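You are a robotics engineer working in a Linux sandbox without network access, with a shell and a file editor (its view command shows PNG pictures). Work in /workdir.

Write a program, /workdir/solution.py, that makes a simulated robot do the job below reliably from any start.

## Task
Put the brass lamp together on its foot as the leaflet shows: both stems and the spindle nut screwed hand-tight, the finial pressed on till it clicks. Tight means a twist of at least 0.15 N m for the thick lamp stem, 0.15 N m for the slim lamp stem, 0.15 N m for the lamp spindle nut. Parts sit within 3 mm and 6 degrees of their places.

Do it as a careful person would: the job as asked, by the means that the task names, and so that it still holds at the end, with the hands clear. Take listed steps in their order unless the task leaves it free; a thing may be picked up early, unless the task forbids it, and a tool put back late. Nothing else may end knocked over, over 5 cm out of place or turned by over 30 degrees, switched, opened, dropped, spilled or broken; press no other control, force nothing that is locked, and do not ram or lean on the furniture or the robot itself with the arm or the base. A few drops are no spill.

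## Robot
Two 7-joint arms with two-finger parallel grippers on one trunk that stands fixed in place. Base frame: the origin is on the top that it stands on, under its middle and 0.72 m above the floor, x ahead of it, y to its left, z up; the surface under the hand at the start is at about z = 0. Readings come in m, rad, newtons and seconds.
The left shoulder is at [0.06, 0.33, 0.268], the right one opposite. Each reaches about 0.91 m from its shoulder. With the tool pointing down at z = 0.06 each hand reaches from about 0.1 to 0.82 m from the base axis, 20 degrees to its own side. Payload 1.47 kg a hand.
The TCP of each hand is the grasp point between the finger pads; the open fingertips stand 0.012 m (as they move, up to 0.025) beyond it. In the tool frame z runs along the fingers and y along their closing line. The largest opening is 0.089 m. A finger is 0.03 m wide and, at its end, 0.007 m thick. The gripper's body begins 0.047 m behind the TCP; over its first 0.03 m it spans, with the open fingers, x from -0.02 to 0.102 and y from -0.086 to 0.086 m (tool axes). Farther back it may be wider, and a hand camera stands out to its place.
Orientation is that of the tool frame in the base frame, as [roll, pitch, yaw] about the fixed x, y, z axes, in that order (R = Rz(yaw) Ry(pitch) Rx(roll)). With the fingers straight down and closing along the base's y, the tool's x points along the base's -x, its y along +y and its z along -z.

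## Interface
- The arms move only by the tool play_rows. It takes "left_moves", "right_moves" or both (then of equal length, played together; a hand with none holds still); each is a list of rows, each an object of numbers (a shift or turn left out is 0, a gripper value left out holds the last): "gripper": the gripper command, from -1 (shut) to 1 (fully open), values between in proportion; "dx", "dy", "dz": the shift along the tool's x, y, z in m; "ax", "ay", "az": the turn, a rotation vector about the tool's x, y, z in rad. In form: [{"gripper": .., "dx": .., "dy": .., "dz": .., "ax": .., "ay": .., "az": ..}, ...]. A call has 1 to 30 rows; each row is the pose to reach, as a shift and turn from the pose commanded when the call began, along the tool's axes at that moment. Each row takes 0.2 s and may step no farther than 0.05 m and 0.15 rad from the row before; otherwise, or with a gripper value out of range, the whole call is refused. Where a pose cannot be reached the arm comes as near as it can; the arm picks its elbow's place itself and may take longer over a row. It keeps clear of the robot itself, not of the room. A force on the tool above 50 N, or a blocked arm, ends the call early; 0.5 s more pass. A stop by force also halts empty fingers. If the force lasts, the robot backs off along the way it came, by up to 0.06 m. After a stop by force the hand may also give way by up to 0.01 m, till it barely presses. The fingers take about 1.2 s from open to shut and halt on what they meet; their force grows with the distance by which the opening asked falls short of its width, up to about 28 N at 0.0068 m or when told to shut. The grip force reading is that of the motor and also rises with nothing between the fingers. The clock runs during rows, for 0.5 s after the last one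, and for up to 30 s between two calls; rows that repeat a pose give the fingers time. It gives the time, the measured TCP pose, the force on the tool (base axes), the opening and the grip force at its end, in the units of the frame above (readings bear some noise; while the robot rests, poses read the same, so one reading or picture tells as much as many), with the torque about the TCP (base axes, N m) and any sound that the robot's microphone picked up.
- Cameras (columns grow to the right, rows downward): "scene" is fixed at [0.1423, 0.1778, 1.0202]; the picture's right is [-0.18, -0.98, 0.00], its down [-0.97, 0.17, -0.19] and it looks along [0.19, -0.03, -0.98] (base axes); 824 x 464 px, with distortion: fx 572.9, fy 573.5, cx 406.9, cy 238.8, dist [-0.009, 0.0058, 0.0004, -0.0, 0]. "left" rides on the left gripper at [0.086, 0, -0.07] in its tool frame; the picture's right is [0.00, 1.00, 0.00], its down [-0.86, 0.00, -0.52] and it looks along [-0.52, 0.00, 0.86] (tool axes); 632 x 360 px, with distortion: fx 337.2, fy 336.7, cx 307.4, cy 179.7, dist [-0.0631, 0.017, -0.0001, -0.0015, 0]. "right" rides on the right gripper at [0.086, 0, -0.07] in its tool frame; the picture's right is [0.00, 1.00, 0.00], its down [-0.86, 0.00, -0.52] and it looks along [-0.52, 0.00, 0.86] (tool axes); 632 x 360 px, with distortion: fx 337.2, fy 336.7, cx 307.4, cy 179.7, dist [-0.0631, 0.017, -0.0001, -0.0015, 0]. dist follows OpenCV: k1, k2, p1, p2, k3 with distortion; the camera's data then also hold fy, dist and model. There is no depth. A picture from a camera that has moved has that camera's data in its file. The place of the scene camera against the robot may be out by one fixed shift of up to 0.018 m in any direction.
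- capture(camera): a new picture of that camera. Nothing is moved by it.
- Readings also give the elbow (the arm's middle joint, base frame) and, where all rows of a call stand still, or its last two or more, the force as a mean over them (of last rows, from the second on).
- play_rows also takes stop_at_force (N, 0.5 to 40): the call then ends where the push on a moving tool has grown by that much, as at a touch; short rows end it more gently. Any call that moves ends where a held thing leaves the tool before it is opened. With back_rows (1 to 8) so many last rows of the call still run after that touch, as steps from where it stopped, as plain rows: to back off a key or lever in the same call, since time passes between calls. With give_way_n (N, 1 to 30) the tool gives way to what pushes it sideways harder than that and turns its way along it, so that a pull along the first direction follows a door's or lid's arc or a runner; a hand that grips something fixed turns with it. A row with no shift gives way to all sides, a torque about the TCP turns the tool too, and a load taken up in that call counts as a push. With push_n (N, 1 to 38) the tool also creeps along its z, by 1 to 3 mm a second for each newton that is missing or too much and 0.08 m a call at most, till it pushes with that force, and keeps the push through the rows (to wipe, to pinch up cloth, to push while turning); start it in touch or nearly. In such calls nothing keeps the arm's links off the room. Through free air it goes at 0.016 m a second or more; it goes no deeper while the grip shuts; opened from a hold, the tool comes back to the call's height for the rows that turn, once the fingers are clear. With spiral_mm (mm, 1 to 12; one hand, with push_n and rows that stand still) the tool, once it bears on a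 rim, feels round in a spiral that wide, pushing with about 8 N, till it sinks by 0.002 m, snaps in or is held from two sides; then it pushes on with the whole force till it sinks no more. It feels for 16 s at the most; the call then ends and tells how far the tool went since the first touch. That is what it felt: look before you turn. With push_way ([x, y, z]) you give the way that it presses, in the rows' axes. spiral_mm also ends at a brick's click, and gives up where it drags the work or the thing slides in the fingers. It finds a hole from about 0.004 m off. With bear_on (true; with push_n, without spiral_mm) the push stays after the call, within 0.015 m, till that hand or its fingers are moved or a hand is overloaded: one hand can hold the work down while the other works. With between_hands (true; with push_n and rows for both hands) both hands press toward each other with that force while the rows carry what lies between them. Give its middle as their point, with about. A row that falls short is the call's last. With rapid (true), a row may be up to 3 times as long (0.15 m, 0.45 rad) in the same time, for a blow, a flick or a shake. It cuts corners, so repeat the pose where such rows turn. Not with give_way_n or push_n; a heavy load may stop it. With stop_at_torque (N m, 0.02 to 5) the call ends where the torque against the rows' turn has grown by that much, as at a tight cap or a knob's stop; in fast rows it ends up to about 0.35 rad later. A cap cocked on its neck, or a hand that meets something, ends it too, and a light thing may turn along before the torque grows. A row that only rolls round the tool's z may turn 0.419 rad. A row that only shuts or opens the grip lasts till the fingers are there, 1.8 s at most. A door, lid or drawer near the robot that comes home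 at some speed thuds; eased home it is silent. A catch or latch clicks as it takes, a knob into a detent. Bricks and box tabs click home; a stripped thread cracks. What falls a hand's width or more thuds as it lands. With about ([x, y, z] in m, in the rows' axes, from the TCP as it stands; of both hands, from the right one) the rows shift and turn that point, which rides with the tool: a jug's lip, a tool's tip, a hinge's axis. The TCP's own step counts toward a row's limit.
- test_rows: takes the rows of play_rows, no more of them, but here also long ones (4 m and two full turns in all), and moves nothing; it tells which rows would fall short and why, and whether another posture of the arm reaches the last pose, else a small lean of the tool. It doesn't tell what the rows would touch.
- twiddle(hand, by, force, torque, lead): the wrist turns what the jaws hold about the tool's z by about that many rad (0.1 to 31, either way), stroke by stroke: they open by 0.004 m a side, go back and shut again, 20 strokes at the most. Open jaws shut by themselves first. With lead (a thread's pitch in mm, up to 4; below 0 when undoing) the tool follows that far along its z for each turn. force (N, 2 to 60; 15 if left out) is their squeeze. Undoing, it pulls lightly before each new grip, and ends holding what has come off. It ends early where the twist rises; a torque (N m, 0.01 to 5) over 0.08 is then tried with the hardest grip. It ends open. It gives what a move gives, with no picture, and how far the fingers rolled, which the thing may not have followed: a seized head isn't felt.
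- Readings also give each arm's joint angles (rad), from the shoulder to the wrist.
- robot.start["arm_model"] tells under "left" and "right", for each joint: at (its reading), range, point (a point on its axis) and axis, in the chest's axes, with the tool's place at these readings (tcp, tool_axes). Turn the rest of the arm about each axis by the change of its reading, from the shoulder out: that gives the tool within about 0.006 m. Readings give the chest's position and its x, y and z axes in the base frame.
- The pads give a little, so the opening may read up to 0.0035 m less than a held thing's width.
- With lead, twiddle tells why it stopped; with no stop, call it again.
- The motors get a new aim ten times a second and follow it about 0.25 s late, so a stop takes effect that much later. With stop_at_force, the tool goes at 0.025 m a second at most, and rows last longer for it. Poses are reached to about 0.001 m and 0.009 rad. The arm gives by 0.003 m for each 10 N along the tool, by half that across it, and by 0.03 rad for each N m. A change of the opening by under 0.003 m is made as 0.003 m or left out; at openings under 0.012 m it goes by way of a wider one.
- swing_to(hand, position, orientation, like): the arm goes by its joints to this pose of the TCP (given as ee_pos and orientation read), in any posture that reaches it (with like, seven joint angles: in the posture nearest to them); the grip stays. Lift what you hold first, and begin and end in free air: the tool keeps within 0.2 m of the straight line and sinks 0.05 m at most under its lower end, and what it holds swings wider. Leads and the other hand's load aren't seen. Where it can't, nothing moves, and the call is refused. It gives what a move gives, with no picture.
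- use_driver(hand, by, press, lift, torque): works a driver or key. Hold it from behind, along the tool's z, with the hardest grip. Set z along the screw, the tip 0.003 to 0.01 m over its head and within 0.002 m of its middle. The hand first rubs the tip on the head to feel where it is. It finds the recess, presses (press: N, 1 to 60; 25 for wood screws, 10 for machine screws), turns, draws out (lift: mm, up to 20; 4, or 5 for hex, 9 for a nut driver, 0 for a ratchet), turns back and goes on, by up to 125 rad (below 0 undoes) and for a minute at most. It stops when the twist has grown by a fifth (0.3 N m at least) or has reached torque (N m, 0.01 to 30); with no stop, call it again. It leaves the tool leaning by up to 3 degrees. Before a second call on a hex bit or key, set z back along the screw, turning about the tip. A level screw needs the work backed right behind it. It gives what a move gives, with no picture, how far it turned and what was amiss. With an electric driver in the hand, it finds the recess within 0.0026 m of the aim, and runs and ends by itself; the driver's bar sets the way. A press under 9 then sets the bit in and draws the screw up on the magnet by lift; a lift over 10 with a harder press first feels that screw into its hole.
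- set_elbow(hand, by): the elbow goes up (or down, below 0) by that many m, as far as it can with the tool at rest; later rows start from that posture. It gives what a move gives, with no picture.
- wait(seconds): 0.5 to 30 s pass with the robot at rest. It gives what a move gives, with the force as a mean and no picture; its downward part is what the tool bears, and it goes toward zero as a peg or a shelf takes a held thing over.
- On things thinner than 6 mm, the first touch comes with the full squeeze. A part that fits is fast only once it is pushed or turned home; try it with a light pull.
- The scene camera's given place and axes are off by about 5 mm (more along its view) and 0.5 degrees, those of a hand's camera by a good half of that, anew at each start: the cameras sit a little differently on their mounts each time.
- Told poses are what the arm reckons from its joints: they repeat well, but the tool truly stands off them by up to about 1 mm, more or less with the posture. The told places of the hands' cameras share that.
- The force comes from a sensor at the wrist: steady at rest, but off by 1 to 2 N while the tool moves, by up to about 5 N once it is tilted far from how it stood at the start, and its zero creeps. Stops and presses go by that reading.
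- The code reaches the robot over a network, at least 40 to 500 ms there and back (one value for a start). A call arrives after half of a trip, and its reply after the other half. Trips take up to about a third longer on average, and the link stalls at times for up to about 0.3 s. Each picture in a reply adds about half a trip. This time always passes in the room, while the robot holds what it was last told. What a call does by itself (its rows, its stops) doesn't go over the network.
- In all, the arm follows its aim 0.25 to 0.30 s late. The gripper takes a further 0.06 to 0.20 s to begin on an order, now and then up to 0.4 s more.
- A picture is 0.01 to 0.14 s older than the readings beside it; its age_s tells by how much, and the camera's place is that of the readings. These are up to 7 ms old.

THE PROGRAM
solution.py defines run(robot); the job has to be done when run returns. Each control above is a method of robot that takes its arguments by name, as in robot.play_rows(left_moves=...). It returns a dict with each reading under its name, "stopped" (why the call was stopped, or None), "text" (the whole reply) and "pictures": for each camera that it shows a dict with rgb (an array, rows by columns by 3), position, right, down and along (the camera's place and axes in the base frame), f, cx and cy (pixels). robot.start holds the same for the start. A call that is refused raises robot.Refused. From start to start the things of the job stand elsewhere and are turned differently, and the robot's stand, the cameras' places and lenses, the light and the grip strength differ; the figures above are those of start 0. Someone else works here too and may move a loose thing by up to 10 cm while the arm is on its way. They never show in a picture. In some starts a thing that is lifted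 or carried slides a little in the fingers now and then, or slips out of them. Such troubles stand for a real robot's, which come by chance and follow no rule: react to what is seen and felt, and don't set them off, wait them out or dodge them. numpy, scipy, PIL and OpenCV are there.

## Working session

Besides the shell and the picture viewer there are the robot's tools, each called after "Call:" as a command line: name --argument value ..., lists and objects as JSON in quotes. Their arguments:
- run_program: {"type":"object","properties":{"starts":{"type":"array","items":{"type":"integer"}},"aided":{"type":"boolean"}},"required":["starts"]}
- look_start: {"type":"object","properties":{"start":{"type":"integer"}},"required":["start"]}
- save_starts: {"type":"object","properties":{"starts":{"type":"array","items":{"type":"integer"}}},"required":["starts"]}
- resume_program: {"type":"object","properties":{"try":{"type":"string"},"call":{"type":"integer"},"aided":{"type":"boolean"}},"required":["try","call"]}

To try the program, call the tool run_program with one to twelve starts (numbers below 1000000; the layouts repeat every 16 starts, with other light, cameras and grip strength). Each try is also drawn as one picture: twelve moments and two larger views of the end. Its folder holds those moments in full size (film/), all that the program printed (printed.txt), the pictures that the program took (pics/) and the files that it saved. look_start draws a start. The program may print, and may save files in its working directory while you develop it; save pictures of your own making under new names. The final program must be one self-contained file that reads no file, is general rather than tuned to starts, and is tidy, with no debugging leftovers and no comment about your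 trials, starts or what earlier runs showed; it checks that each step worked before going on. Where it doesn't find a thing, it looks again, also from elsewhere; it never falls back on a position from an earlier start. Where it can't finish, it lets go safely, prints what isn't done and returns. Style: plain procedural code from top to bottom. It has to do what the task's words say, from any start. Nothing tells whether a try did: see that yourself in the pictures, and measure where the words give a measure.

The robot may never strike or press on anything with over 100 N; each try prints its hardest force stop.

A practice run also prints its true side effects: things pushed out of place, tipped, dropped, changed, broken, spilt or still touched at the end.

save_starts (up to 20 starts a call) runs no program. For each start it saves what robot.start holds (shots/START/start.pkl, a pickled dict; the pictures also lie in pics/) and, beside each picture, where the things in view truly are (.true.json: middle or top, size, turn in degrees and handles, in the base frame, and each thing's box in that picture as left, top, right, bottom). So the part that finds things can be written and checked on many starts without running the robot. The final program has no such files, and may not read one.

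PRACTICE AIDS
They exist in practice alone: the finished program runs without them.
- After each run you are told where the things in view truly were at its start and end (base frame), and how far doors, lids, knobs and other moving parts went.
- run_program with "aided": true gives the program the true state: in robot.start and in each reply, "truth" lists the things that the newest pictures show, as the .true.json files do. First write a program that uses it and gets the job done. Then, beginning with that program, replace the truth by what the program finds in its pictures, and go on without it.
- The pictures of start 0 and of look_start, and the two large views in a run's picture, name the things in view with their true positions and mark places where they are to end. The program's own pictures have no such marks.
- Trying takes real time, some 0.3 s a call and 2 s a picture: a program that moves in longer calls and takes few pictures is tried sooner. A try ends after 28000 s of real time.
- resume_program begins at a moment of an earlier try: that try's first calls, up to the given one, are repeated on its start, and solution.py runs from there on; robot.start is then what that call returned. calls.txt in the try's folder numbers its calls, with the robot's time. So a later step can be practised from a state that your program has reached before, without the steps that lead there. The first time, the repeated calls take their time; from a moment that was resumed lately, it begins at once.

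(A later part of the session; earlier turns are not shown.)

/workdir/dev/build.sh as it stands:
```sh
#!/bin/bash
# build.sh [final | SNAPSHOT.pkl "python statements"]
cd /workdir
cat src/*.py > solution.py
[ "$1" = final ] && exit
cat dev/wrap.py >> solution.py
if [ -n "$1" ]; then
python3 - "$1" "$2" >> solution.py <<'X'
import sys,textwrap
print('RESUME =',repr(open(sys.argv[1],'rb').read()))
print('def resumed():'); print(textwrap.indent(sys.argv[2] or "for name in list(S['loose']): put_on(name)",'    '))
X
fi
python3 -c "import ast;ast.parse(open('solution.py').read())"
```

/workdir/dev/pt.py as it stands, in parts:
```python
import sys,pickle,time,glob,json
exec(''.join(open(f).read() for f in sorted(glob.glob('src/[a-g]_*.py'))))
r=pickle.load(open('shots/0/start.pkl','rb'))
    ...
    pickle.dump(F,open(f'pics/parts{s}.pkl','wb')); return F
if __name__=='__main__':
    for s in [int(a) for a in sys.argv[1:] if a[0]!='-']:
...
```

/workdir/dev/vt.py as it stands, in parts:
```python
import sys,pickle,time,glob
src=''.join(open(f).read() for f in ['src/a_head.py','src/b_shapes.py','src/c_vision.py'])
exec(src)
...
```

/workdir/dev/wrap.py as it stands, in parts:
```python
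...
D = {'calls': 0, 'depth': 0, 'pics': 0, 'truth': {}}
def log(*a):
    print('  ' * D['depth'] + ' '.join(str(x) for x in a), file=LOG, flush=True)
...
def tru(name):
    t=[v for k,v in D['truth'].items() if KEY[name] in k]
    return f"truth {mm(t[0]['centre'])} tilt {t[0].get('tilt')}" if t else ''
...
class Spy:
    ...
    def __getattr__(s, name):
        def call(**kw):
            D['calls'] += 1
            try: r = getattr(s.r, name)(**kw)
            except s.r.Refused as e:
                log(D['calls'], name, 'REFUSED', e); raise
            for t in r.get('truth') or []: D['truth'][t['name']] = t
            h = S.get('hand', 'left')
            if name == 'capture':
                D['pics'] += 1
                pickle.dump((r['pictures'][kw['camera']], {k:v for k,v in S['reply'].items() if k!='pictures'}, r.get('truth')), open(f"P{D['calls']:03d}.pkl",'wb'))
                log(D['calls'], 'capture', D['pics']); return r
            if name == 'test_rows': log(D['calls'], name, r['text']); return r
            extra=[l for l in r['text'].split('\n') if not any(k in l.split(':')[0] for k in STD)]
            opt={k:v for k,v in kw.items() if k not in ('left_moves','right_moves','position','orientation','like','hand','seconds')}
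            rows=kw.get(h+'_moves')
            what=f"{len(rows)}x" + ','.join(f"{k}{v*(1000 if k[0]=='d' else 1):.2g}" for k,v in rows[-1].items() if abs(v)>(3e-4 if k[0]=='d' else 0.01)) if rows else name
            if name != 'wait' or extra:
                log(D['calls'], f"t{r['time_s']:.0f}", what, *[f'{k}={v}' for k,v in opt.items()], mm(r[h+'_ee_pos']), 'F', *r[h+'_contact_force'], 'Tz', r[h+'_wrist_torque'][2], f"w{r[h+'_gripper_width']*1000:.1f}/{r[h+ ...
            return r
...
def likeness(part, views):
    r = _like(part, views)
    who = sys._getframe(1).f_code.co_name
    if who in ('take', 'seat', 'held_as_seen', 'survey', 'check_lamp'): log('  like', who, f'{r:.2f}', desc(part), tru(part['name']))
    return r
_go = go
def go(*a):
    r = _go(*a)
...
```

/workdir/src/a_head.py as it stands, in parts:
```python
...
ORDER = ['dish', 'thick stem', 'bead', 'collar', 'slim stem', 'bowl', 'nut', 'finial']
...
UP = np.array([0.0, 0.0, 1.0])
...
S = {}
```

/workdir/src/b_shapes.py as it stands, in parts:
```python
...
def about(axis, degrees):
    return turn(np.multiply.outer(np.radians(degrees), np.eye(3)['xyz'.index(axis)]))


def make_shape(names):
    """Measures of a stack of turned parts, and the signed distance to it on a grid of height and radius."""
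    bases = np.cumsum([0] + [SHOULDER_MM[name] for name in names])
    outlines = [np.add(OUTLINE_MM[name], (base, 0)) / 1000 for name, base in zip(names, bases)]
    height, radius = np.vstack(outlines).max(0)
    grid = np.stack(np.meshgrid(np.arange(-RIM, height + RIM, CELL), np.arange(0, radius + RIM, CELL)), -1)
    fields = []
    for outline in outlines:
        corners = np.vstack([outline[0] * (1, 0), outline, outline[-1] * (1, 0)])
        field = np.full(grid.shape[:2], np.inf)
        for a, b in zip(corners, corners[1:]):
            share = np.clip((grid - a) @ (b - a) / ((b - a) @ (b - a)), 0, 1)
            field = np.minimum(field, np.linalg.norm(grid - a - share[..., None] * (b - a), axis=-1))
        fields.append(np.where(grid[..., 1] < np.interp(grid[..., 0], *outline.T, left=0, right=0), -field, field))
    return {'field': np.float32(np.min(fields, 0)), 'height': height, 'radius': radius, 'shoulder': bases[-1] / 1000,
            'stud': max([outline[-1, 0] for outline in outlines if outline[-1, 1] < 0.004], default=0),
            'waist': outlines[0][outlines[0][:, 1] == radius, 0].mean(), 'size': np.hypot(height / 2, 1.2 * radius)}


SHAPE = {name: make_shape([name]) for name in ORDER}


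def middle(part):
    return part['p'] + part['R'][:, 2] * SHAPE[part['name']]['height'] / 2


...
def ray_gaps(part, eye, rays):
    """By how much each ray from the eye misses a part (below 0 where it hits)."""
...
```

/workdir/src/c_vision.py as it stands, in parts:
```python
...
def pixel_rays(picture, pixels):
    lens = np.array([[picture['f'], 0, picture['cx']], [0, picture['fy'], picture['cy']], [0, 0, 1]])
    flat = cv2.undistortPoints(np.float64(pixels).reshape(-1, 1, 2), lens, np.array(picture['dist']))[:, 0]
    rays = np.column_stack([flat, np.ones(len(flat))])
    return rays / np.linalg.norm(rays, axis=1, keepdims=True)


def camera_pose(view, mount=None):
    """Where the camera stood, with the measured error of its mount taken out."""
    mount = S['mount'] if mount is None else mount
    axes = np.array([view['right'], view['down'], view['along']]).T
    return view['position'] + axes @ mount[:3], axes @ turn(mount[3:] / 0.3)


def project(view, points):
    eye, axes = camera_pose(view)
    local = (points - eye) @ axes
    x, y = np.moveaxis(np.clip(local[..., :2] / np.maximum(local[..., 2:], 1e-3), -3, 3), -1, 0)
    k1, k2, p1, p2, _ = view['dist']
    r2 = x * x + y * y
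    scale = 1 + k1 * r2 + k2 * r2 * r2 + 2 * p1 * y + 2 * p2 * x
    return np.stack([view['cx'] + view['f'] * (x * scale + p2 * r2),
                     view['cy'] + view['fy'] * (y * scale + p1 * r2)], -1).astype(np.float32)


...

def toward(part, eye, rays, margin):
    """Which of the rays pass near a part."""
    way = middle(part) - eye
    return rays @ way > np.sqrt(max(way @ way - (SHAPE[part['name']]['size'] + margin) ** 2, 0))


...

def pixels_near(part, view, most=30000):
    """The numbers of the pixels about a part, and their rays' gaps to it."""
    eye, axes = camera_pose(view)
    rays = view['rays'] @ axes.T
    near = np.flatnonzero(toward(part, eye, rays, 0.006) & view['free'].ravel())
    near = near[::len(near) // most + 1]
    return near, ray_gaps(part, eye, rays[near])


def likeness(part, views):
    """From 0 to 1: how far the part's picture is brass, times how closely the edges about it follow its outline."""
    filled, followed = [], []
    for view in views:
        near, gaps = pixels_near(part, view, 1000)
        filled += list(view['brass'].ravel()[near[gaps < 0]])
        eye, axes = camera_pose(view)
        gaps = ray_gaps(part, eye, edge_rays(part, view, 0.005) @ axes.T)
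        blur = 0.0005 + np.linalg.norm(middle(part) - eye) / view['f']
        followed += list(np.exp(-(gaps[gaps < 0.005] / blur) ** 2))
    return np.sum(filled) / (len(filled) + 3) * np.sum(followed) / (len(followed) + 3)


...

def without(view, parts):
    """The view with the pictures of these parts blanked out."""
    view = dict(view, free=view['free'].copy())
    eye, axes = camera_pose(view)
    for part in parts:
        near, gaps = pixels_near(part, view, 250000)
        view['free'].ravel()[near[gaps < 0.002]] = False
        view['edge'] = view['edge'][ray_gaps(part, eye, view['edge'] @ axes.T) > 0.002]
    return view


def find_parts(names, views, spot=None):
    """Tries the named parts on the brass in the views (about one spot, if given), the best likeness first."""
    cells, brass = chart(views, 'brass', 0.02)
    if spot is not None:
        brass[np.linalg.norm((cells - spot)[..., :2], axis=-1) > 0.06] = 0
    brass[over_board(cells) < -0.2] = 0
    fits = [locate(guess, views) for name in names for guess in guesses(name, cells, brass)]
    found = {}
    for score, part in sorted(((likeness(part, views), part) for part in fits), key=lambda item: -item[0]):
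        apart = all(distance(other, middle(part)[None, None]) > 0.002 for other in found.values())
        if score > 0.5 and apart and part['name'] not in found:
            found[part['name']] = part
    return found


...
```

```bash
cd /workdir; python3 - <<'E'
s=open('src/c_vision.py').read()
a=s.index("def pixels_near"); b=s.index("def likeness")
s=s[:a]+s[b:]
s=s.replace("""        near, gaps = pixels_near(part, view, 1000)
        filled += list(view['brass'].ravel()[near[gaps < 0]])
        eye, axes = camera_pose(view)
""","""        eye, axes = camera_pose(view)
        near = np.flatnonzero(toward(part, np.zeros(3) + eye, view['rays'], axes, 0) & view['free'].ravel())
        near = near[::len(near) // 1000 + 1]
        filled += list(view['brass'].ravel()[near[ray_gaps(part, eye, view['rays'][near] @ axes.T) < 0]])
""")
s=s.replace('''def toward(part, eye, rays, margin):
    """Which of the rays pass near a part."""
    way = middle(part) - eye
''','''def toward(part, view, rays, margin):
    """Which of the view's rays pass near a part."""
    eye, axes = camera_pose(view)
    way = (middle(part) - eye) @ axes
''')
s=s.replace("toward(part, np.zeros(3) + eye, view['rays'], axes, 0)","toward(part, view, view['rays'], 0)")
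s=s.replace("""    eye, axes = camera_pose(view)
    rays = view['edge'][toward(part, eye, view['edge'] @ axes.T, margin)]
""","""    rays = view['edge'][toward(part, view, view['edge'], margin)]
""")
a=s.index("def without"); b=s.index("def find_parts")
s=s[:a]+'''def without(view, parts):
    """The view with the pictures of these parts blanked out."""
    eye, axes = camera_pose(view)
    free, edge = np.uint8(view['free']), view['edge']
    circle = about('z', np.arange(0, 360, 12))[:, :, 0]
    for part in parts:
        rings = [height * UP + (radius + 0.002) * circle for height, radius in SHAPE[part['name']]['outline']]
        pixels = np.int32(project(view, part['p'] + np.array(rings) @ part['R'].T))
        for pair in zip(pixels, pixels[1:]) if (middle(part) - eye) @ axes[:, 2] > 0.03 else ():
            cv2.fillConvexPoly(free, cv2.convexHull(np.vstack(pair)), 0)
        edge = edge[ray_gaps(part, eye, edge @ axes.T) > 0.002]
    return dict(view, free=free > 0, edge=edge)


'''+s[b:]
open('src/c_vision.py','w').write(s)
s=open('src/b_shapes.py').read()
a=s.index("    return {'field'"); b=s.index("SHAPE = ")
s=s[:a]+'''    return {'field': np.float32(np.min(fields, 0)), 'height': height, 'radius': radius, 'shoulder': bases[-1] / 1000,
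            'outline': np.vstack([outline[outline[:, 1] > 0.004] for outline in outlines[:-1]] + outlines[-1:]),
            'stud': max([outline[-1, 0] for outline in outlines if outline[-1, 1] < 0.004], default=0),
            'waist': outlines[0][outlines[0][:, 1] == radius, 0].mean(), 'size': np.hypot(height / 2, 1.2 * radius)}


'''+s[b:]
open('src/b_shapes.py','w').write(s)
E
dev/build.sh; cat runs/016_start10/log.txt; head -12 runs/016_start10/calls.txt
```

```text
1 t4 swing_to [358.4 396.1 340.5] F 0.0 -0.1 0.1 Tz 0.0 w88.8/0.1 q [-0.6, -0.6, 0.3, 2.2, 0.2, 1.5, 2.7]
> measure_camera
  2 t7 swing_to [422.4 296.5 313.2] F -0.1 0.0 -0.1 Tz -0.01 w88.8/0.0 q [0.1, -0.6, 0.0, 2.4, -0.1, 1.1, 0.5]
  4 capture 1
  5 t10 swing_to [422.6 59.7 313.9] F 0.4 -0.4 -0.3 Tz 0.0 w88.8/0.0 q [0.7, -0.3, 0.0, 2.2, -0.1, 1.0, 0.4]
  7 capture 2
  8 t13 swing_to [259.4 34.0 313.1] F 0.2 -0.1 0.0 Tz 0.0 w88.8/0.1 q [0.9, -0.6, 0.0, 2.4, 0.0, 1.1, -0.1]
  10 capture 3
  11 t17 swing_to [273.6 312.6 313.3] F 0.1 -0.2 0.0 Tz -0.01 w88.8/0.3 q [0.3, -1.1, -0.0, 2.6, -0.2, 1.5, 1.0]
  13 capture 4
  14 t22 swing_to [302.4 176.4 133.9] F -0.3 0.1 0.0 Tz 0.0 w88.8/0.1 q [0.6, -0.5, 0.0, 2.8, -0.0, 0.8, 2.4]
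  16 capture 5
  17 t26 swing_to [302.6 176.2 199.5] F 0.1 -0.2 -0.1 Tz 0.0 w88.8/0.0 q [0.5, -0.6, 0.0, 2.7, 0.0, 1.1, 0.8]
  19 capture 6
  20 t30 swing_to [302.3 176.1 134.0] F -0.2 0.1 0.1 Tz 0.01 w88.8/0.0 q [0.6, -0.5, -0.0, 2.8, -0.0, 0.8, -0.8]
  22 capture 7
  23 t34 swing_to [302.2 175.7 199.3] F 0.0 -0.2 0.0 Tz 0.0 w88.8/0.0 q [0.6, -0.6, -0.0, 2.7, -0.0, 1.1, -2.3]
  25 capture 8
< measure_camera mount [1.5 -1.8 0.1 -1.8 0.1 1.3] board [341.0 175.0 0.0] [170.0 216.0]
> survey
    like survey 0.81 lamp mid [301.2 175.1 33.5] az 0 tilt 0.0 truth [302.0 175.0 34.0] tilt 0
  26 t46 swing_to [166.1 -66.8 101.8] F -0.5 0.2 0.2 Tz 0.06 w88.8/0.1 q [0.9, 0.1, 0.2, 2.4, 0.7, 0.9, -2.2]
  28 capture 9
  29 t49 swing_to [202.6 -53.5 122.6] F -1.1 0.4 0.7 Tz 0.15 w88.8/0.0 q [0.7, 0.3, 0.1, 2.2, 0.9, 1.4, -2.6]
  30 t50 swing_to [203.1 -53.7 72.3] F -0.8 0.7 0.3 Tz 0.17 w88.8/0.0 q [0.7, 0.5, 0.0, 2.2, 0.9, 1.3, -2.6]
  32 capture 10
  33 t57 swing_to [201.5 124.9 112.9] F -0.3 0.0 0.3 Tz 0.01 w88.8/0.1 q [0.9, -0.4, -0.0, 2.8, 0.1, 1.0, -2.7]
  35 capture 11
  36 t61 swing_to [183.6 118.5 113.2] F -0.1 -0.3 0.0 Tz 0.0 w88.8/0.0 q [1.0, -0.7, 0.0, 3.0, 0.0, 0.8, -1.1]
  38 capture 12
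  39 t67 swing_to [233.3 216.1 198.9] F 0.8 -0.1 -0.2 Tz 0.0 w88.8/0.0 q [0.6, -1.0, -0.0, 2.9, 0.0, 1.3, -0.5]
  41 capture 13
  42 t71 swing_to [260.2 290.6 199.1] F 0.1 0.1 0.0 Tz 0.02 w88.8/0.2 q [0.2, -1.0, 0.0, 2.9, 0.0, 1.3, 0.5]
  44 capture 14
Traceback (most recent call last):
  File "solution.py", line 1109, in run
    _run(Spy(robot))
    ~~~~^^^^^^^^^^^^
  File "solution.py", line 1020, in run
    survey(measure_camera())
    ~~~~~~^^^^^^^^^^^^^^^^^^
  File "solution.py", line 1073, in outer
    try: r = inner(*a, **k)
             ~~~~~^^^^^^^^^
  File "solution.py", line 670, in survey
    close = [without(view, sure.values()) for view in close]
             ~~~~~~~^^^^^^^^^^^^^^^^^^^^^
  File "solution.py", line 345, in without
    near, gaps = pixels_near(part, view, 250000)
                 ~~~~~~~~~~~^^^^^^^^^^^^^^^^^^^^
  File "solution.py", line 240, in pixels_near
    return near, ray_gaps(part, eye, rays[near])
                 ~~~~~~~~^^^^^^^^^^^^^^^^^^^^^^^
  File "solution.py", line 116, in ray_gaps
    gaps = distance(part, eye + depths[..., None] * rays[:, None])
  File "solution.py", line 103, in distance
    near = cv2.remap(shape['field'], (z + RIM) / CELL, radius / CELL, cv2.INTER_LINEAR, borderMode=cv2.BORDER_REPLICATE)
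cv2.error: OpenCV(4.12.0) /io/opencv/modules/imgproc/src/imgwarp.cpp:1713: error: (-215:Assertion failed) dst.cols < SHRT_MAX && dst.rows < SHRT_MAX && src.cols < SHRT_MAX && src.rows < SHRT_MAX in function 'remap'


1 3.6 s swing_to
2 6.9 s swing_to
3 8.1 s wait
4 8.3 s capture
5 10.0 s swing_to
6 11.2 s wait
7 11.4 s capture
8 13.0 s swing_to
9 14.2 s wait
10 14.3 s capture
11 16.7 s swing_to
12 17.9 s wait
```

Call:
run_program --starts '[10]' --aided true

```text
start 10: the program ran to its end; ended at 432 s after 194 calls; force stops 0; side effects: none; picture: runs/017_start10/film.png
truly, at the start (base frame, m): lamp drip dish middle [0.419, 0.312, 0.016], turned 73.0 degrees; round lamp bead middle [0.233, 0.353, 0.019], turned -164.0 degrees; flat lamp collar middle [0.299, 0.273, 0.014], turned -96.0 degrees; spouted oil bowl middle [0.463, 0.002, 0.018], turned -15.0 degrees; thick lamp stem middle [0.203, 0.269, 0.025], turned 85.0 degrees; slim lamp stem middle [0.132, -0.08, 0.013], turned 49.0 degrees; lamp spindle nut middle [0.192, 0.129, 0.022], turned 39.0 degrees; pointed lamp finial middle [0.51, 0.336, 0.023], turned 4.0 degrees; mug middle [0.383, 0.525, 0.124], turned -128.0 degrees; mug middle [0.314, 0.532, 0.124], turned -114.0 degrees; tea cup middle [0.473, 0.531, 0.116], turned -97.0 degrees; sugar bowl lid middle [0.55, -0.125, 0.076], turned -90.0 degrees; tea cup middle [0.547, 0.523, 0.116], turned -92.0 degrees; sugar bowl middle [0.55, -0.125, 0.033], turned -90.0 degrees; lamp leaflet middle [0.665, 0.175, 0.133], turned -90.0 degrees; serving tray middle [0.45, 0.6, 0.1], turned -90.0 degrees
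truly, at the end (base frame, m): lamp drip dish middle [0.302, 0.176, 0.05], turned 74.0 degrees; round lamp bead middle [0.233, 0.354, 0.019], turned -164.0 degrees; flat lamp collar middle [0.299, 0.274, 0.014], turned -96.0 degrees; spouted oil bowl middle [0.463, 0.003, 0.018], turned -15.0 degrees; thick lamp stem middle [0.301, 0.176, 0.097], turned 150.0 degrees; slim lamp stem middle [0.132, -0.08, 0.013], turned 49.0 degrees; lamp spindle nut middle [0.191, 0.132, 0.022], turned 123.0 degrees; pointed lamp finial middle [0.51, 0.34, 0.022], turned 94.0 degrees; lamp foot middle [0.301, 0.176, 0.034], turned -90.0 degrees; blue polishing board middle [0.342, 0.176, 0.005], turned -90.0 degrees; milk jug middle [0.48, -0.25, 0.05], turned 60.0 degrees; saucer middle [0.275, -0.32, 0.009], turned -90.0 degrees; saucer middle [0.275, -0.155, 0.009], turned -90.0 degrees; teaspoon middle [0.38, -0.16, 0.007], turned 93.0 degrees; tea bag middle [0.382, -0.375, 0.004], turned 24.0 degrees; teaspoon middle [0.42, -0.16, 0.007], turned 86.0 degrees
Not done: thick stem, bead, collar, slim stem, bowl, nut, finial; the thick stem would not go home.
loose ['thick stem', 'bead', 'collar', 'slim stem', 'bowl', 'nut', 'finial'] calls 194 pics 30 t 432 cpu 29
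```

```bash
cd /workdir; sed -n '/< survey/,$p' runs/017_start10/log.txt | cut -c1-260
```

```text
< survey 
      lamp mid [301.1 175.0 33.5] az 0 tilt 0.0 truth [302.0 175.0 34.0] tilt 0
      dish mid [417.3 311.4 16.0] az 0 tilt 0.0 truth [419.0 312.0 16.0] tilt 0
      bowl mid [462.5 6.2 18.0] az 0 tilt 0.0 truth [463.0 2.0 18.0] tilt 0
      collar mid [298.5 273.6 14.0] az 0 tilt 0.0 truth [299.0 273.0 14.0] tilt 0
      slim stem mid [129.6 -80.5 14.7] az -41 tilt 91.2 truth [132.0 -80.0 13.0] tilt 91
      nut mid [191.5 129.4 18.1] az 32 tilt 89.5 truth [192.0 129.0 22.0] tilt 90
      thick stem mid [202.0 268.9 23.7] az 85 tilt 91.0 truth [203.0 269.0 25.0] tilt 90
      bead mid [232.3 354.2 19.0] az 0 tilt 0.0 truth [233.0 353.0 19.0] tilt 0
      finial mid [510.5 335.4 21.1] az 1 tilt 85.4 truth [510.0 336.0 23.0] tilt 90
> put_on dish
  > take dish
    < plan_grip lamp merit 5.8 w 27 lean 0 roll 0 pitch 0 of dish mid [417.3 311.4 16.0] az 0 tilt 0.0
    59 t102 1xgripper-0.26 [513.3 324.1 112.4] F 0.2 -0.2 0.0 Tz 0.01 w33.1/0.1
    60 t103 swing_to [417.1 311.6 96.7] F 0.4 -0.2 0.1 Tz 0.01 w33.1/0.0 q [0.1, -0.1, 0.0, 2.6, 0.0, 0.7, -1.1]
    62 capture 19
      like take 0.96 dish mid [417.9 310.7 16.0] az 0 tilt 0.0 truth [419.0 312.0 16.0] tilt 0
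    63 t106 1xdx0.91,dz15 stop_at_force=8 [416.7 310.9 81.4] F 0.5 -0.3 -0.2 Tz 0.01 w33.1/0.0
    64 t108 8xdx0.52,dy-1.1,dz39 stop_at_force=5 [418.8 310.6 42.9] F 0.2 -0.3 0.1 Tz 0.01 w33.1/0.1
    65 t111 10xdx-0.4,dy0.82,dz9.1 stop_at_force=3 [418.2 310.8 36.8] F 0.1 -0.4 0.5 Tz 0.01 w33.1/0.0 stopped in row 10 (left hand): the force on the tool changed by as much as was asked; the commanded pose now lies on the row's line, as far along as the tool
    66 t112 1xgripper-0.48 [418.5 310.9 37.2] F 0.7 -0.3 0.1 Tz 0.0 w25.9/18.0
    67 t114 1xgripper-0.57 [418.5 310.8 37.2] F 0.5 -0.4 0.1 Tz 0.01 w25.9/25.9
    68 t116 7xdz-40 stop_at_force=15 [418.3 310.8 76.9] F 0.3 0.0 -1.5 Tz 0.01 w25.9/25.7
  < take lamp merit 5.8 w 27 lean 0 roll 0
  > seat
    69 t118 swing_to [394.9 209.4 111.3] F 0.2 -0.2 -1.8 Tz 0.01 w25.9/25.5 q [0.3, -0.2, 0.0, 2.6, 0.0, 0.7, -0.9]
    71 capture 20
      like held_as_seen 0.76 dish mid [395.0 208.9 88.8] az 112 tilt 0.4 truth [395.0 210.0 89.0] tilt 0
    < held_as_seen base [-0.2 0.0 28.2] axis [ 0.002  0.001 -1.   ] -> base [0.4 0.0 28.6] axis [-0.004  0.001 -1.   ]
      like seat 0.95 lamp mid [300.8 174.6 33.5] az 0 tilt 0.0 truth [302.0 175.0 34.0] tilt 0
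    72 t121 7xdx-0.91,dy1e+02,dz-1.1 [300.4 175.6 112.2] F 0.1 0.0 -1.4 Tz 0.01 w25.9/25.4
    73 t123 5xdx0.5,dz21 stop_at_force=4 [300.8 174.9 91.4] F 0.0 -0.3 -1.4 Tz 0.01 w25.9/25.6
    74 t126 23xdx-0.31,dz23 stop_at_force=3 [301.5 174.9 82.8] F 0.9 -1.7 -1.9 Tz 0.01 w25.7/24.7 stopped in row 11 (left hand): the force on the tool changed by as much as was asked; the commanded pose now lies on the row's line, as far along as the tool got
    75 t128 5xdz-29 [300.7 175.2 111.3] F 0.4 -0.4 -1.6 Tz 0.0 w25.7/25.0
  < seat False
  > set_down stand
    76 t130 swing_to [415.2 249.9 77.9] F 0.2 -0.8 -1.5 Tz 0.01 w25.7/25.1 q [0.3, -0.1, -0.1, 2.6, -0.0, 0.6, -1.0]
    77 t133 7xdy-0.75,dz32 stop_at_force=4 [416.7 250.3 45.9] F 0.3 -0.4 -1.7 Tz 0.01 w25.7/25.0
    78 t135 21xdz20 stop_at_force=3 [416.7 250.6 37.8] F 0.5 -0.3 -1.5 Tz 0.01 w25.7/25.1 stopped in row 10 (left hand): the force on the tool changed by as much as was asked; the commanded pose now lies on the row's line, as far along as the tool got
    79 t137 1xgripper-0.26 [416.9 250.6 37.6] F 0.3 -0.4 0.2 Tz 0.0 w33.1/0.1
    80 t138 4xdz-50 [416.8 250.6 87.6] F 0.3 0.1 0.3 Tz 0.02 w33.1/0.1
  < set_down None
  > take dish
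    < plan_grip lamp merit 5.8 w 27 lean 0 roll 0 pitch 0 of dish mid [416.8 250.4 16.0] az 0 tilt 0.0
    81 t139 1xgripper-0.26 [416.7 250.6 87.3] F 0.2 -0.5 0.2 Tz 0.01 w33.1/0.1
    82 t140 swing_to [417.2 250.0 96.9] F 0.4 -0.4 0.2 Tz 0.01 w33.1/0.0 q [0.3, -0.1, -0.1, 2.6, -0.0, 0.7, -1.0]
    84 capture 21
      like take 0.96 dish mid [415.6 250.0 16.0] az 0 tilt 0.0 truth [416.0 251.0 16.0] tilt 0
    85 t143 2xdx-0.57,dy1.5,dz15 stop_at_force=8 [415.1 250.1 82.2] F 0.2 -0.3 0.5 Tz 0.01 w33.1/0.0
    86 t145 8xdz39 stop_at_force=5 [415.8 250.3 42.1] F 0.2 -0.5 -0.1 Tz 0.01 w33.1/0.0
    87 t148 9xdy0.31,dz8.3 stop_at_force=3 [415.9 250.3 36.9] F -0.1 -0.8 1.2 Tz 0.02 w33.1/0.0 stopped in row 9 (left hand): the force on the tool changed by as much as was asked; the commanded pose now lies on the row's line, as far along as the tool got
    88 t149 1xgripper-0.48 [415.4 250.0 37.3] F 0.2 0.1 1.4 Tz 0.01 w25.7/17.1
    89 t150 1xgripper-0.57 [415.4 249.9 37.3] F 0.0 -0.8 0.6 Tz 0.01 w25.7/18.1
    90 t152 7xdz-40 stop_at_force=15 [415.4 250.1 77.0] F 0.2 -0.6 -1.5 Tz 0.01 w25.7/17.8
  < take lamp merit 5.8 w 27 lean 0 roll 0
  > seat
    91 t154 swing_to [395.1 208.5 111.4] F 0.2 -0.8 -1.6 Tz 0.01 w25.7/17.4 q [0.3, -0.2, 0.0, 2.6, 0.0, 0.7, -0.9]
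    93 capture 22
      like held_as_seen 0.78 dish mid [395.6 208.2 89.5] az 95 tilt 0.3 truth [395.0 209.0 90.0] tilt 0
    < held_as_seen base [-0.1 0.0 28.3] axis [ 0.  0. -1.] -> base [0.8 0.0 28.7] axis [-0.004  0.    -1.   ]
      like seat 0.94 lamp mid [300.9 174.7 33.5] az 0 tilt 0.0 truth [302.0 175.0 34.0] tilt 0
    94 t157 7xdx-1.3,dy1e+02,dz-0.34 [299.3 175.9 111.7] F 0.5 -0.4 -1.8 Tz 0.01 w25.7/17.9
    95 t159 5xdx0.91,dy-1.1,dz20 stop_at_force=4 [301.3 175.1 92.4] F 0.3 -0.6 -1.4 Tz 0.01 w25.7/18.0
    96 t163 24xdx-0.57,dy0.47,dz24 stop_at_force=3 [301.6 175.0 78.2] F 1.3 -1.1 -1.8 Tz 0.01 w25.7/18.0 stopped in row 16 (left hand): the force on the tool changed by as much as was asked; the commanded pose now lies on the row's line, as far along as the to
    97 t165 6xdz-33 [300.7 175.7 112.2] F 0.4 -0.6 -1.9 Tz 0.01 w25.7/18.0
  < seat False
  > set_down stand
    98 t166 swing_to [416.4 251.5 78.2] F 0.5 -0.5 -1.4 Tz 0.01 w25.7/18.1 q [0.3, -0.1, -0.0, 2.6, -0.0, 0.6, -0.9]
    99 t168 7xdx0.59,dy0.86,dz32 stop_at_force=4 [415.0 249.8 45.5] F 0.4 -0.5 -1.6 Tz 0.01 w25.7/18.2
    100 t171 20xdz20 stop_at_force=3 [415.2 249.7 37.7] F 0.1 -0.8 -1.4 Tz 0.01 w25.7/18.3 stopped in row 10 (left hand): the force on the tool changed by as much as was asked; the commanded pose now lies on the row's line, as far along as the tool got
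    101 t172 1xgripper-0.26 [415.4 249.7 37.8] F 0.2 -0.6 0.2 Tz 0.01 w33.6/0.1
    102 t174 4xdz-50 [415.6 250.0 87.6] F 0.6 -0.4 0.0 Tz 0.01 w33.6/0.1
  < set_down None
  > take dish
    < plan_grip lamp merit 5.8 w 27 lean 0 roll 0 pitch 0 of dish mid [415.6 249.1 16.0] az 0 tilt 0.0
    103 t175 1xgripper-0.26 [415.6 250.0 87.3] F 0.3 -0.6 -0.1 Tz 0.0 w33.6/0.0
    104 t176 swing_to [415.8 249.2 96.9] F 0.5 -0.6 0.1 Tz 0.01 w33.6/0.1 q [0.3, -0.1, -0.0, 2.6, -0.0, 0.7, -0.9]
    106 capture 23
      like take 0.96 dish mid [414.5 249.2 16.0] az 0 tilt 0.0 truth [415.0 250.0 16.0] tilt 0
    107 t178 1xdx-0.4,dy1.2,dz15 stop_at_force=8 [414.7 249.0 82.2] F 0.4 -0.6 0.4 Tz 0.01 w33.6/0.0
    108 t181 8xdx-0.45,dz39 stop_at_force=5 [414.9 249.1 42.7] F 0.4 -0.6 0.2 Tz 0.01 w33.6/0.1
    109 t183 9xdz8.9 stop_at_force=3 [414.8 248.8 37.2] F 0.1 -0.5 0.8 Tz 0.01 w33.6/0.3 stopped in row 9 (left hand): the force on the tool changed by as much as was asked; the commanded pose now lies on the row's line, as far along as the tool got
    110 t185 1xgripper-0.48 [414.9 249.2 37.7] F 0.6 -1.7 2.5 Tz 0.01 w25.7/18.0
    111 t186 1xgripper-0.57 [414.6 249.5 37.7] F 0.0 -1.8 3.2 Tz 0.03 w25.7/18.4
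    112 t188 7xdz-40 stop_at_force=15 [413.8 249.6 77.1] F 0.5 -0.5 -1.7 Tz 0.01 w25.7/17.9
  < take lamp merit 5.8 w 27 lean 0 roll 0
  > seat
    113 t189 swing_to [394.9 208.5 112.1] F 0.5 -0.4 -1.9 Tz 0.02 w25.7/17.9 q [0.3, -0.2, 0.0, 2.6, 0.0, 0.7, -0.9]
    115 capture 24
      like held_as_seen 0.70 dish mid [395.4 208.7 90.5] az 110 tilt 0.3 truth [395.0 210.0 91.0] tilt 0
    < held_as_seen base [0.2 0.0 28.7] axis [-0.    -0.006 -1.   ] -> base [0.3 -0.0 28.9] axis [-0.004 -0.006 -1.   ]
      like seat 0.95 lamp mid [300.7 174.6 33.5] az 0 tilt 0.0 truth [302.0 175.0 34.0] tilt 0
    116 t193 7xdx-0.34,dy1e+02 [299.7 175.1 111.8] F 0.5 -0.4 -1.8 Tz 0.01 w25.7/18.1
    117 t194 4xdx0.37,dy-0.48,dz20 stop_at_force=4 [301.3 174.6 92.0] F 0.4 -0.5 -1.3 Tz 0.01 w25.7/17.9
    118 t197 24xdx-0.66,dy0.87,dz23 stop_at_force=3 [301.0 174.6 85.3] F 1.0 -0.8 -0.2 Tz 0.01 w25.7/18.2 stopped in row 11 (left hand): the force on the tool changed by as much as was asked; the commanded pose now lies on the row's line, as far along as the t
    119 t205 1x push_n=8 spiral_mm=4 [302.0 175.2 71.0] F 0.0 -0.5 1.2 Tz 0.01 w25.7/18.2 the left tool went since the first touch: [0.0007, 0.001, -0.0001] stopped in row 1 (left hand): it sank and bears again, or is held from two sides; the commanded pose is
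  < seat True
  120 t206 1xgripper-0.26 [302.4 174.3 71.5] F 0.4 -0.7 0.2 Tz 0.01 w33.6/0.0
  121 t208 3xdz-35 [301.9 175.0 106.3] F 0.5 -0.7 0.3 Tz 0.01 w33.6/0.0
< put_on None
> put_on thick stem
  > take thick stem
    < plan_grip lay merit 3.9 w 32 lean 20 roll 5 pitch 110 of thick stem mid [202.0 268.9 23.7] az 85 tilt 91.0
    122 t210 1xgripper0.034 [302.0 174.9 106.3] F 0.4 -0.7 0.0 Tz 0.01 w45.6/0.1
    123 t211 swing_to [302.0 174.8 156.5] F 0.3 -0.4 0.2 Tz 0.01 w45.6/0.1 q [0.6, -0.6, 0.0, 2.8, 0.0, 0.9, -0.7]
    124 t212 swing_to [205.4 227.8 96.8] F 0.2 -0.6 0.0 Tz 0.02 w45.6/0.1 q [0.8, -0.6, 0.0, 3.0, -0.2, 1.1, -0.7]
    126 capture 25
      like take 0.80 thick stem mid [197.6 269.1 23.7] az 85 tilt 91.0 truth [199.0 270.0 25.0] tilt 90
    127 t215 2xdx0.42,dy4.9,dz16 stop_at_force=8 [199.2 233.2 82.4] F 0.1 -0.6 0.2 Tz 0.02 w45.6/0.0
    128 t218 8xdy-0.61,dz39 stop_at_force=5 [198.2 246.0 46.0] F 0.0 -0.4 0.0 Tz 0.02 w45.6/0.1
    129 t220 7xdy0.65,dz6.3 stop_at_force=3 [197.3 248.0 39.7] F -0.2 -0.6 0.1 Tz 0.01 w45.6/0.1
    130 t221 1xgripper-0.38 [197.4 247.9 39.7] F -0.1 -0.5 0.5 Tz 0.01 w32.4/17.8
    131 t222 1xgripper-0.47 [197.5 247.8 39.7] F -0.1 -0.3 0.2 Tz 0.02 w32.4/25.5
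    132 t225 7xdx-13,dy3.3,dz-38 stop_at_force=15 [197.3 247.4 79.9] F 0.2 -0.6 -2.9 Tz 0.02 w32.4/25.9
  < take lay merit 3.9 w 32 lean 20 roll 5
  134 capture 26
    like held_as_seen 0.71 thick stem mid [197.5 267.5 63.5] az 85 tilt 90.1 truth [198.0 270.0 65.0] tilt 90
  < held_as_seen base [30.3 -0.0 5.7] axis [-0.94   0.003  0.342] -> base [31.8 -0.0 6.2] axis [-0.945  0.003  0.327]
  > set_down lay
    135 t229 swing_to [430.7 236.7 131.3] F -0.2 -0.3 -2.8 Tz 0.0 w32.4/26.0 q [0.4, 0.1, -0.1, 2.2, -0.1, 1.2, -0.3]
    136 t230 swing_to [430.8 236.7 81.3] F -0.2 -0.2 -3.0 Tz 0.01 w32.4/25.2 q [0.4, 0.2, -0.1, 2.3, -0.1, 1.0, -0.3]
    137 t232 7xdx11,dy-0.83,dz31 stop_at_force=4 [431.1 237.8 48.4] F -0.1 -0.4 -2.9 Tz 0.01 w32.4/25.3
    138 t235 20xdx6.4,dz19 stop_at_force=3 [431.3 237.9 40.0] F 0.0 -0.4 -2.7 Tz 0.01 w31.9/25.4 stopped in row 11 (left hand): the force on the tool changed by as much as was asked; the commanded pose now lies on the row's line, as far along as the tool got
    139 t237 1xgripper0.034 [431.4 237.8 40.1] F -0.1 -0.3 0.1 Tz 0.01 w45.6/0.1
    140 t238 4xdz-50 [443.9 227.5 87.4] F -0.3 -0.6 -0.2 Tz -0.02 w45.6/0.1
  < set_down None
  > take thick stem
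    < plan_grip stand merit 5.0 w 32 lean 18 roll -0 pitch 72 of thick stem mid [415.9 250.6 23.8] az 140 tilt 89.9
    141 t240 1xgripper0.034 [443.9 227.5 87.2] F -0.1 -0.2 0.0 Tz 0.01 w45.6/0.0
    142 t244 swing_to [414.7 251.6 95.3] F 1.1 -0.4 -0.1 Tz -0.01 w45.6/0.0 q [0.2, -0.2, 0.0, 2.8, 0.5, 0.3, 2.2]
    144 capture 27
      like take 0.79 thick stem mid [414.2 252.6 23.8] az 140 tilt 89.9 truth [415.0 253.0 25.0] tilt 90
    145 t246 1xdx2.5,dy0.93,dz14 stop_at_force=8 [416.8 251.6 80.9] F 1.0 -0.6 0.1 Tz 0.01 w45.6/0.1
    146 t249 8xdx-0.71,dy-0.64,dz39 stop_at_force=5 [426.1 241.6 43.8] F 0.5 -0.4 0.0 Tz 0.01 w45.6/0.2
    147 t251 6xdx0.9,dy0.92,dz5.7 stop_at_force=3 [427.4 242.3 37.8] F 0.8 -0.3 0.1 Tz -0.01 w45.6/0.2
    148 t252 1xgripper-0.38 [427.6 242.2 38.0] F 0.7 -0.7 -0.1 Tz 0.01 w31.7/18.0
    149 t254 1xgripper-0.47 [427.6 242.2 38.0] F 0.8 -0.1 0.3 Tz -0.02 w31.7/25.6
    150 t257 7xdx-12,dz-38 stop_at_force=15 [428.2 242.8 78.1] F 1.0 -0.2 -3.1 Tz -0.02 w31.7/25.2
  < take stand merit 5.0 w 32 lean 18 roll -0
  152 capture 28
    like held_as_seen 0.41 thick stem mid [414.2 254.3 63.5] az 140 tilt 89.4 truth [415.0 253.0 65.0] tilt 90
  < held_as_seen base [-25.2 0.0 23.1] axis [ 0.952 -0.    -0.307] -> base [-24.0 -0.0 23.4] axis [ 0.95  -0.    -0.313]
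  > set_down stand
    153 t260 swing_to [428.6 242.1 188.2] F 0.9 0.0 -3.2 Tz -0.02 w31.7/26.5 q [0.1, -0.4, 0.0, 2.7, 0.3, 0.7, 2.4]
    154 t262 swing_to [433.9 136.9 128.9] F -0.1 -1.0 -3.4 Tz 0.06 w31.7/25.6 q [1.0, 0.4, 0.0, 2.1, -1.0, 1.5, 2.6]
    155 t263 swing_to [433.9 136.8 79.3] F -0.1 -0.7 -3.4 Tz 0.03 w31.7/25.6 q [1.0, 0.6, 0.0, 2.1, -1.0, 1.5, 2.7]
    156 t265 7xdx-30,dy-0.55,dz10 stop_at_force=4 [433.8 138.0 46.5] F -0.2 -1.1 -3.5 Tz 0.07 w31.7/25.2
    157 t268 20xdx-18,dz6 stop_at_force=3 [433.2 137.6 41.3] F -0.2 -0.9 -3.3 Tz 0.04 w31.7/26.0 stopped in row 8 (left hand): the force on the tool changed by as much as was asked; the commanded pose now lies on the row's line, as far along as the tool got
    158 t269 1xgripper0.034 [433.3 137.6 41.4] F -0.2 -1.2 0.1 Tz 0.06 w46.3/0.1
    159 t270 4xdz-50 [409.6 96.5 56.4] F -0.4 -0.8 -0.1 Tz 0.02 w46.3/0.0
  < set_down None
  > take thick stem
    < plan_grip lamp merit 5.8 w 32 lean 0 roll 0 pitch 0 of thick stem mid [440.6 150.3 57.0] az 0 tilt 0.0
    160 t271 1xgripper0.034 [409.8 96.8 56.2] F -0.6 -0.9 0.0 Tz 0.0 w46.3/0.1
    161 t273 swing_to [410.1 97.6 326.2] F -0.2 -1.1 -0.6 Tz 0.05 w46.3/0.0 q [1.1, 0.2, 0.0, 1.9, -1.0, 1.9, 2.3]
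    162 t275 swing_to [441.0 150.5 155.4] F 0.7 -0.2 -0.2 Tz 0.02 w46.3/0.0 q [0.4, -0.1, 0.0, 2.3, 0.0, 0.9, 1.8]
    164 capture 29
      like take 0.48 thick stem mid [438.5 149.4 57.0] az 0 tilt 0.0 truth [439.0 149.0 57.0] tilt 0
    165 t279 4xdx-1.1,dy-2.2,dz50 stop_at_force=8 [438.7 149.4 104.3] F 0.4 -0.3 0.0 Tz 0.02 w46.1/0.1
    166 t282 8xdz38 stop_at_force=5 [438.9 149.3 66.3] F 0.4 -0.2 0.0 Tz 0.01 w46.3/0.1
    167 t284 7xdy-0.41,dz6.3 stop_at_force=3 [438.0 149.7 60.8] F 0.6 -0.3 0.1 Tz 0.02 w46.3/0.1
    168 t286 1xgripper-0.38 [438.0 149.6 60.1] F 0.8 -0.5 0.2 Tz 0.01 w32.9/17.7
    169 t287 1xgripper-0.47 [438.1 149.6 60.1] F 0.6 -0.4 0.0 Tz 0.01 w32.9/25.4
    170 t290 7xdz-40 stop_at_force=15 [437.1 149.8 100.3] F 0.6 -0.3 -3.3 Tz 0.01 w32.9/25.8
  < take lamp merit 5.8 w 32 lean 0 roll 0
  > seat
    171 t292 swing_to [325.7 77.2 134.2] F 0.7 -0.3 -2.8 Tz 0.01 w32.9/25.4 q [0.7, -0.2, 0.0, 2.5, 0.0, 0.8, 1.0]
    173 capture 30
      like held_as_seen 0.69 thick stem mid [327.1 77.9 130.9] az -76 tilt 0.2 truth [325.0 78.0 131.0] tilt 0
    < held_as_seen base [0.0 0.0 51.1] axis [-0.002 -0.002 -1.   ] -> base [1.0 -0.0 51.1] axis [-0.    -0.002 -1.   ]
      like seat 0.80 lamp mid [301.2 175.6 33.5] az 0 tilt 0.0 truth [302.0 176.0 34.0] tilt 0
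    174 t295 7xdy-1e+02,dz0.44 [300.9 175.4 133.2] F 0.2 -0.4 -3.0 Tz 0.01 w32.9/25.5
    175 t297 4xdx-0.66,dz19 stop_at_force=4 [300.5 175.0 114.2] F 0.6 -0.4 -3.2 Tz 0.01 w32.9/25.5
    176 t299 18xdz17 stop_at_force=3 [300.1 174.6 109.0] F 0.5 -0.2 -2.8 Tz 0.02 w32.9/25.5 stopped in row 8 (left hand): the force on the tool changed by as much as was asked; the commanded pose now lies on the row's line, as far along as the tool got
    177 t304 1x push_n=8 spiral_mm=4 [301.6 175.8 105.1] F 1.1 -1.3 -2.5 Tz 0.03 w32.9/25.5 the left tool went since the first touch: [0.001, 0.0014, -0.004] stopped in row 1 (left hand): it sank and bears again, or is held from two sides; the commanded pose i
  < seat True
  > screw_on
    178 t306 6xaz0.6 push_n=6 [301.6 175.5 104.9] F -0.8 0.7 2.5 Tz 0.04 w32.9/25.5
    179 t375 twiddle by=31 force=15 torque=0.05 lead=1.25 [301.8 175.9 100.9] F 0.3 0.1 -0.3 Tz 0.01 w49.9/0.1 fingers rolled: 19.373 strokes: 7
    180 t413 twiddle by=31 force=15 torque=0.05 lead=1.25 [301.8 176.2 99.3] F 0.5 0.0 -0.1 Tz 0.01 w49.9/0.1 fingers rolled: 4.52 strokes: 4 stopped: the twist at the wrist rose to the torque asked for
    181 t415 1xgripper-1 [301.8 176.2 99.3] F 0.4 0.1 -0.2 Tz 0.02 w32.4/25.9
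    182 t416 1x push_n=12 [301.9 176.2 99.3] F -4.8 3.2 12.0 Tz 0.01 w32.4/26.3
    183 t418 30xaz0.6 push_n=12 stop_at_torque=0.25 [301.9 176.1 99.3] F 0.1 0.2 0.4 Tz -0.14 w32.4/25.8 stopped in row 4 (left hand): the torque grew by the amount asked; the commanded pose is now the measured one
    184 t419 1xgripper0.034 [301.9 176.1 99.2] F 0.4 0.0 -0.4 Tz 0.01 w46.1/0.1
    185 t421 1xgripper-1 [301.9 176.1 99.3] F 0.3 -0.1 -0.3 Tz 0.01 w32.4/25.4
    186 t422 1x push_n=12 [302.0 176.0 99.2] F -6.1 4.2 14.4 Tz 0.0 w32.4/26.1
    187 t423 30xaz0.6 push_n=12 stop_at_torque=0.25 [302.0 176.0 99.3] F -0.9 1.2 1.4 Tz -0.17 w32.4/26.1 stopped in row 3 (left hand): the torque grew by the amount asked; the commanded pose is now the measured one
    188 t424 1xgripper0.034 [302.0 176.0 99.2] F 0.2 0.0 -0.1 Tz 0.01 w46.1/0.1
    189 t426 1xgripper-1 [302.0 176.0 99.2] F 0.1 0.0 -0.1 Tz 0.02 w32.4/25.9
    190 t426 1x push_n=12 [302.1 176.0 99.2] F -6.4 4.4 14.3 Tz 0.01 w32.4/26.1
    191 t428 30xaz0.6 push_n=12 stop_at_torque=0.25 [302.1 176.0 99.2] F -0.6 0.5 0.5 Tz -0.11 w32.4/25.9 stopped in row 3 (left hand): the torque grew by the amount asked; the commanded pose is now the measured one
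    192 t429 1xgripper0.034 [302.1 176.0 99.2] F 0.4 0.2 -0.5 Tz 0.01 w46.1/0.1
  < screw_on False
  193 t430 1xgripper0.034 [302.1 176.0 99.2] F 0.3 -0.1 -0.5 Tz 0.01 w46.1/0.1
  194 t432 8xdz-1.2e+02 [304.9 176.2 215.9] F 0.5 -0.3 -0.1 Tz 0.0 w46.1/0.1
```

```bash
cd /workdir; grep -l "push_n" runs/0*/solution.py | head; grep -h -A14 "twiddle" runs/01[0-3]*/printed.txt | tail -30 | cut -c1-220
```

```text
runs/005_start0/solution.py
runs/006_start0/solution.py
runs/007_start0/solution.py
runs/008_start0/solution.py
runs/009_start0/solution.py
runs/010_start0/solution.py
runs/011_start0/solution.py
runs/012_start0/solution.py
runs/013_start0/solution.py
runs/013_start7/solution.py
 132.9 l twiddle    [0.3018, 0.1744, 0.1021] [-3.136, -0.011, -1.854] F [0.3, 0.1, 0.5] T [-0.02, 0.03, 0.0] w 0.0485 0.1 q [0.9, -0.5, -0.4, 2.8, -0.2, 0.7, -1.1] fingers rolled: 6.283 strokes: 4
   truth thick lamp stem [0.302, 0.175, 0.1] -1.0 0 [0.052, 0.148]
   truth lamp foot [0.302, 0.175, 0.034] -90.0 0 [0.009, 0.058]
 195.3 l twiddle    [0.3021, 0.175, 0.0989] [-3.133, 0.009, 2.147] F [0.3, -0.4, 0.4] T [0.05, 0.03, 0.0] w 0.0491 0.0 q [1.4, -0.6, -1.0, 2.8, -0.7, 0.9, -3.1] fingers rolled: 14.835 strokes: 6
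   truth thick lamp stem [0.302, 0.175, 0.098] -109.0 0 [0.05, 0.146]
   truth lamp foot [0.302, 0.175, 0.034] -90.0 0 [0.009, 0.058]
--
 234.5 l twiddle    [0.3019, 0.1749, 0.0982] [3.136, -0.016, -1.312] F [0.1, -0.4, 0.3] T [0.05, 0.01, 0.01] w 0.0491 0.1 q [0.8, -0.4, -0.3, 2.9, -0.2, 0.7, -0.6] fingers rolled: 3.176 strokes: 4 stopped: the twist at t
   truth thick lamp stem [0.302, 0.175, 0.097] 81.0 0 [0.049, 0.145]
   truth lamp foot [0.302, 0.175, 0.034] -90.0 0 [0.009, 0.058]
time_s: 234.5
left_ee_pos: [0.3019, 0.1749, 0.0982]
left_orientation: [3.136, -0.016, -1.312]
left_contact_force: [0.1, -0.4, 0.3]
left_mean force: [0.2, -0.46, 0.45]
left_wrist_torque: [0.05, 0.01, 0.01]
left_gripper_width: 0.0491
left_grasp_force: 0.1
left_joint angles: [0.841, -0.431, -0.312, 2.857, -0.178, 0.698, -0.621]
left_elbow: [0.021, 0.398, 0.5551]
right_ee_pos: [0.2668, 0.0793, 0.1356]
right_orientation: [-3.142, 0.77, -1.922]
```

```bash
cd /workdir; cat > dev/ov.py <<'E'
# ov.py RUN CALL... : overlays of the logged likeness checks
import sys,pickle,glob
exec(''.join(open(f).read() for f in sorted(glob.glob('src/[a-g]_*.py'))))
def load(f):
    part,views,mount,loose=pickle.load(open(f,'rb')); S['mount']=mount
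    SHAPE['lamp']=make_shape(['foot']+[n for n in ORDER if n not in loose])
    for v in views:
        h,w=v['free'].shape; v['rays']=pixel_rays(v,np.stack(np.meshgrid(np.arange(w),np.arange(h)),-1))
    return part,views
def overlay(part,v,size=420):
    eye,axes=camera_pose(v); c=project(v,middle(part)); r=int(SHAPE[part['name']]['size']*1.25/np.linalg.norm(middle(part)-eye)*v['f'])+8
    k=size/(2*r); M=np.float32([[k,0,size/2-k*c[0]],[0,k,size/2-k*c[1]]])
    img=v['rgb'][...,::-1].copy(); img[~v['free']]=img[~v['free']]*0.6+np.array([40,0,40]); img=cv2.warpAffine(img,M,(size,size),flags=cv2.INTER_CUBIC)
    yy,xx=np.mgrid[:size:2,:size:2]; px=(np.stack([xx,yy],-1).reshape(-1,2)-M[:,2])/k; rays=pixel_rays(v,px)@axes.T
    g=np.concatenate([ray_gaps(part,eye,rays[i:i+20000]) for i in range(0,len(rays),20000)]).reshape(xx.shape)
    g=cv2.warpAffine(np.float32(g),np.float32([[2,0,0],[0,2,0]]),(size,size))
    cv2.drawContours(img,cv2.findContours(np.uint8(g<0),cv2.RETR_LIST,cv2.CHAIN_APPROX_NONE)[0],-1,(0,255,0),1)
    if len(v['edge']):
        for q in project(v,eye+v['edge']@axes.T): cv2.circle(img,tuple(np.int32(np.round(q*k+M[:,2]))),1,(0,0,255),-1)
    return img
if __name__=='__main__':
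    out=[]
    for c in sys.argv[2:]:
        for f in sorted(glob.glob(f'runs/{sys.argv[1]}/L{int(c):03d}_*.pkl')):
            part,views=load(f)
            for v in views[:2]:
                im=overlay(part,v); cv2.putText(im,f.split('/')[-1][:-4]+' %.2f'%likeness(part,[v]),(3,14),0,0.5,(255,255,255)); out.append(im)
    while len(out)%3: out.append(out[0]*0)
    cv2.imwrite('pics/ov.png',np.vstack([np.hstack(out[i:i+3]) for i in range(0,len(out),3)]))
E
python3 - <<'E'
s=open('dev/wrap.py').read()
s=s.replace("""tru(part['name']))
    return r
_go""","""tru(part['name']))
    if who in ('take', 'seat', 'held_as_seen', 'check_lamp'): pickle.dump((part, [{k: x for k, x in v.items() if k not in ('rays', 'blue')} for v in views], S['mount'], S['loose']), open(f"L{D['calls']:03d}_{who}.pkl", 'wb'))
    return r
_go""")
s=s.replace("log(D['calls'], f\"t{r['time_s']:.0f}\"","extra=[e.replace('stopped in row ','STOP ').replace(' (left hand)','').replace('the force on the tool changed by as much as was asked','force').split('; the commanded')[0] for e in extra]\n                log(D['calls'], f\"t{r['time_s']:.0f}\"")
open('dev/wrap.py','w').write(s)
import cv2,pickle,numpy as np
ims=[pickle.load(open(f'runs/017_start10/P{c:03d}.pkl','rb'))[0]['rgb'][...,::-1] for c in (152,164,173,115)]
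cv2.imwrite('pics/ov.png',np.vstack([np.hstack(ims[:2]),np.hstack(ims[2:])]))
E
```

```text
(no output)
```

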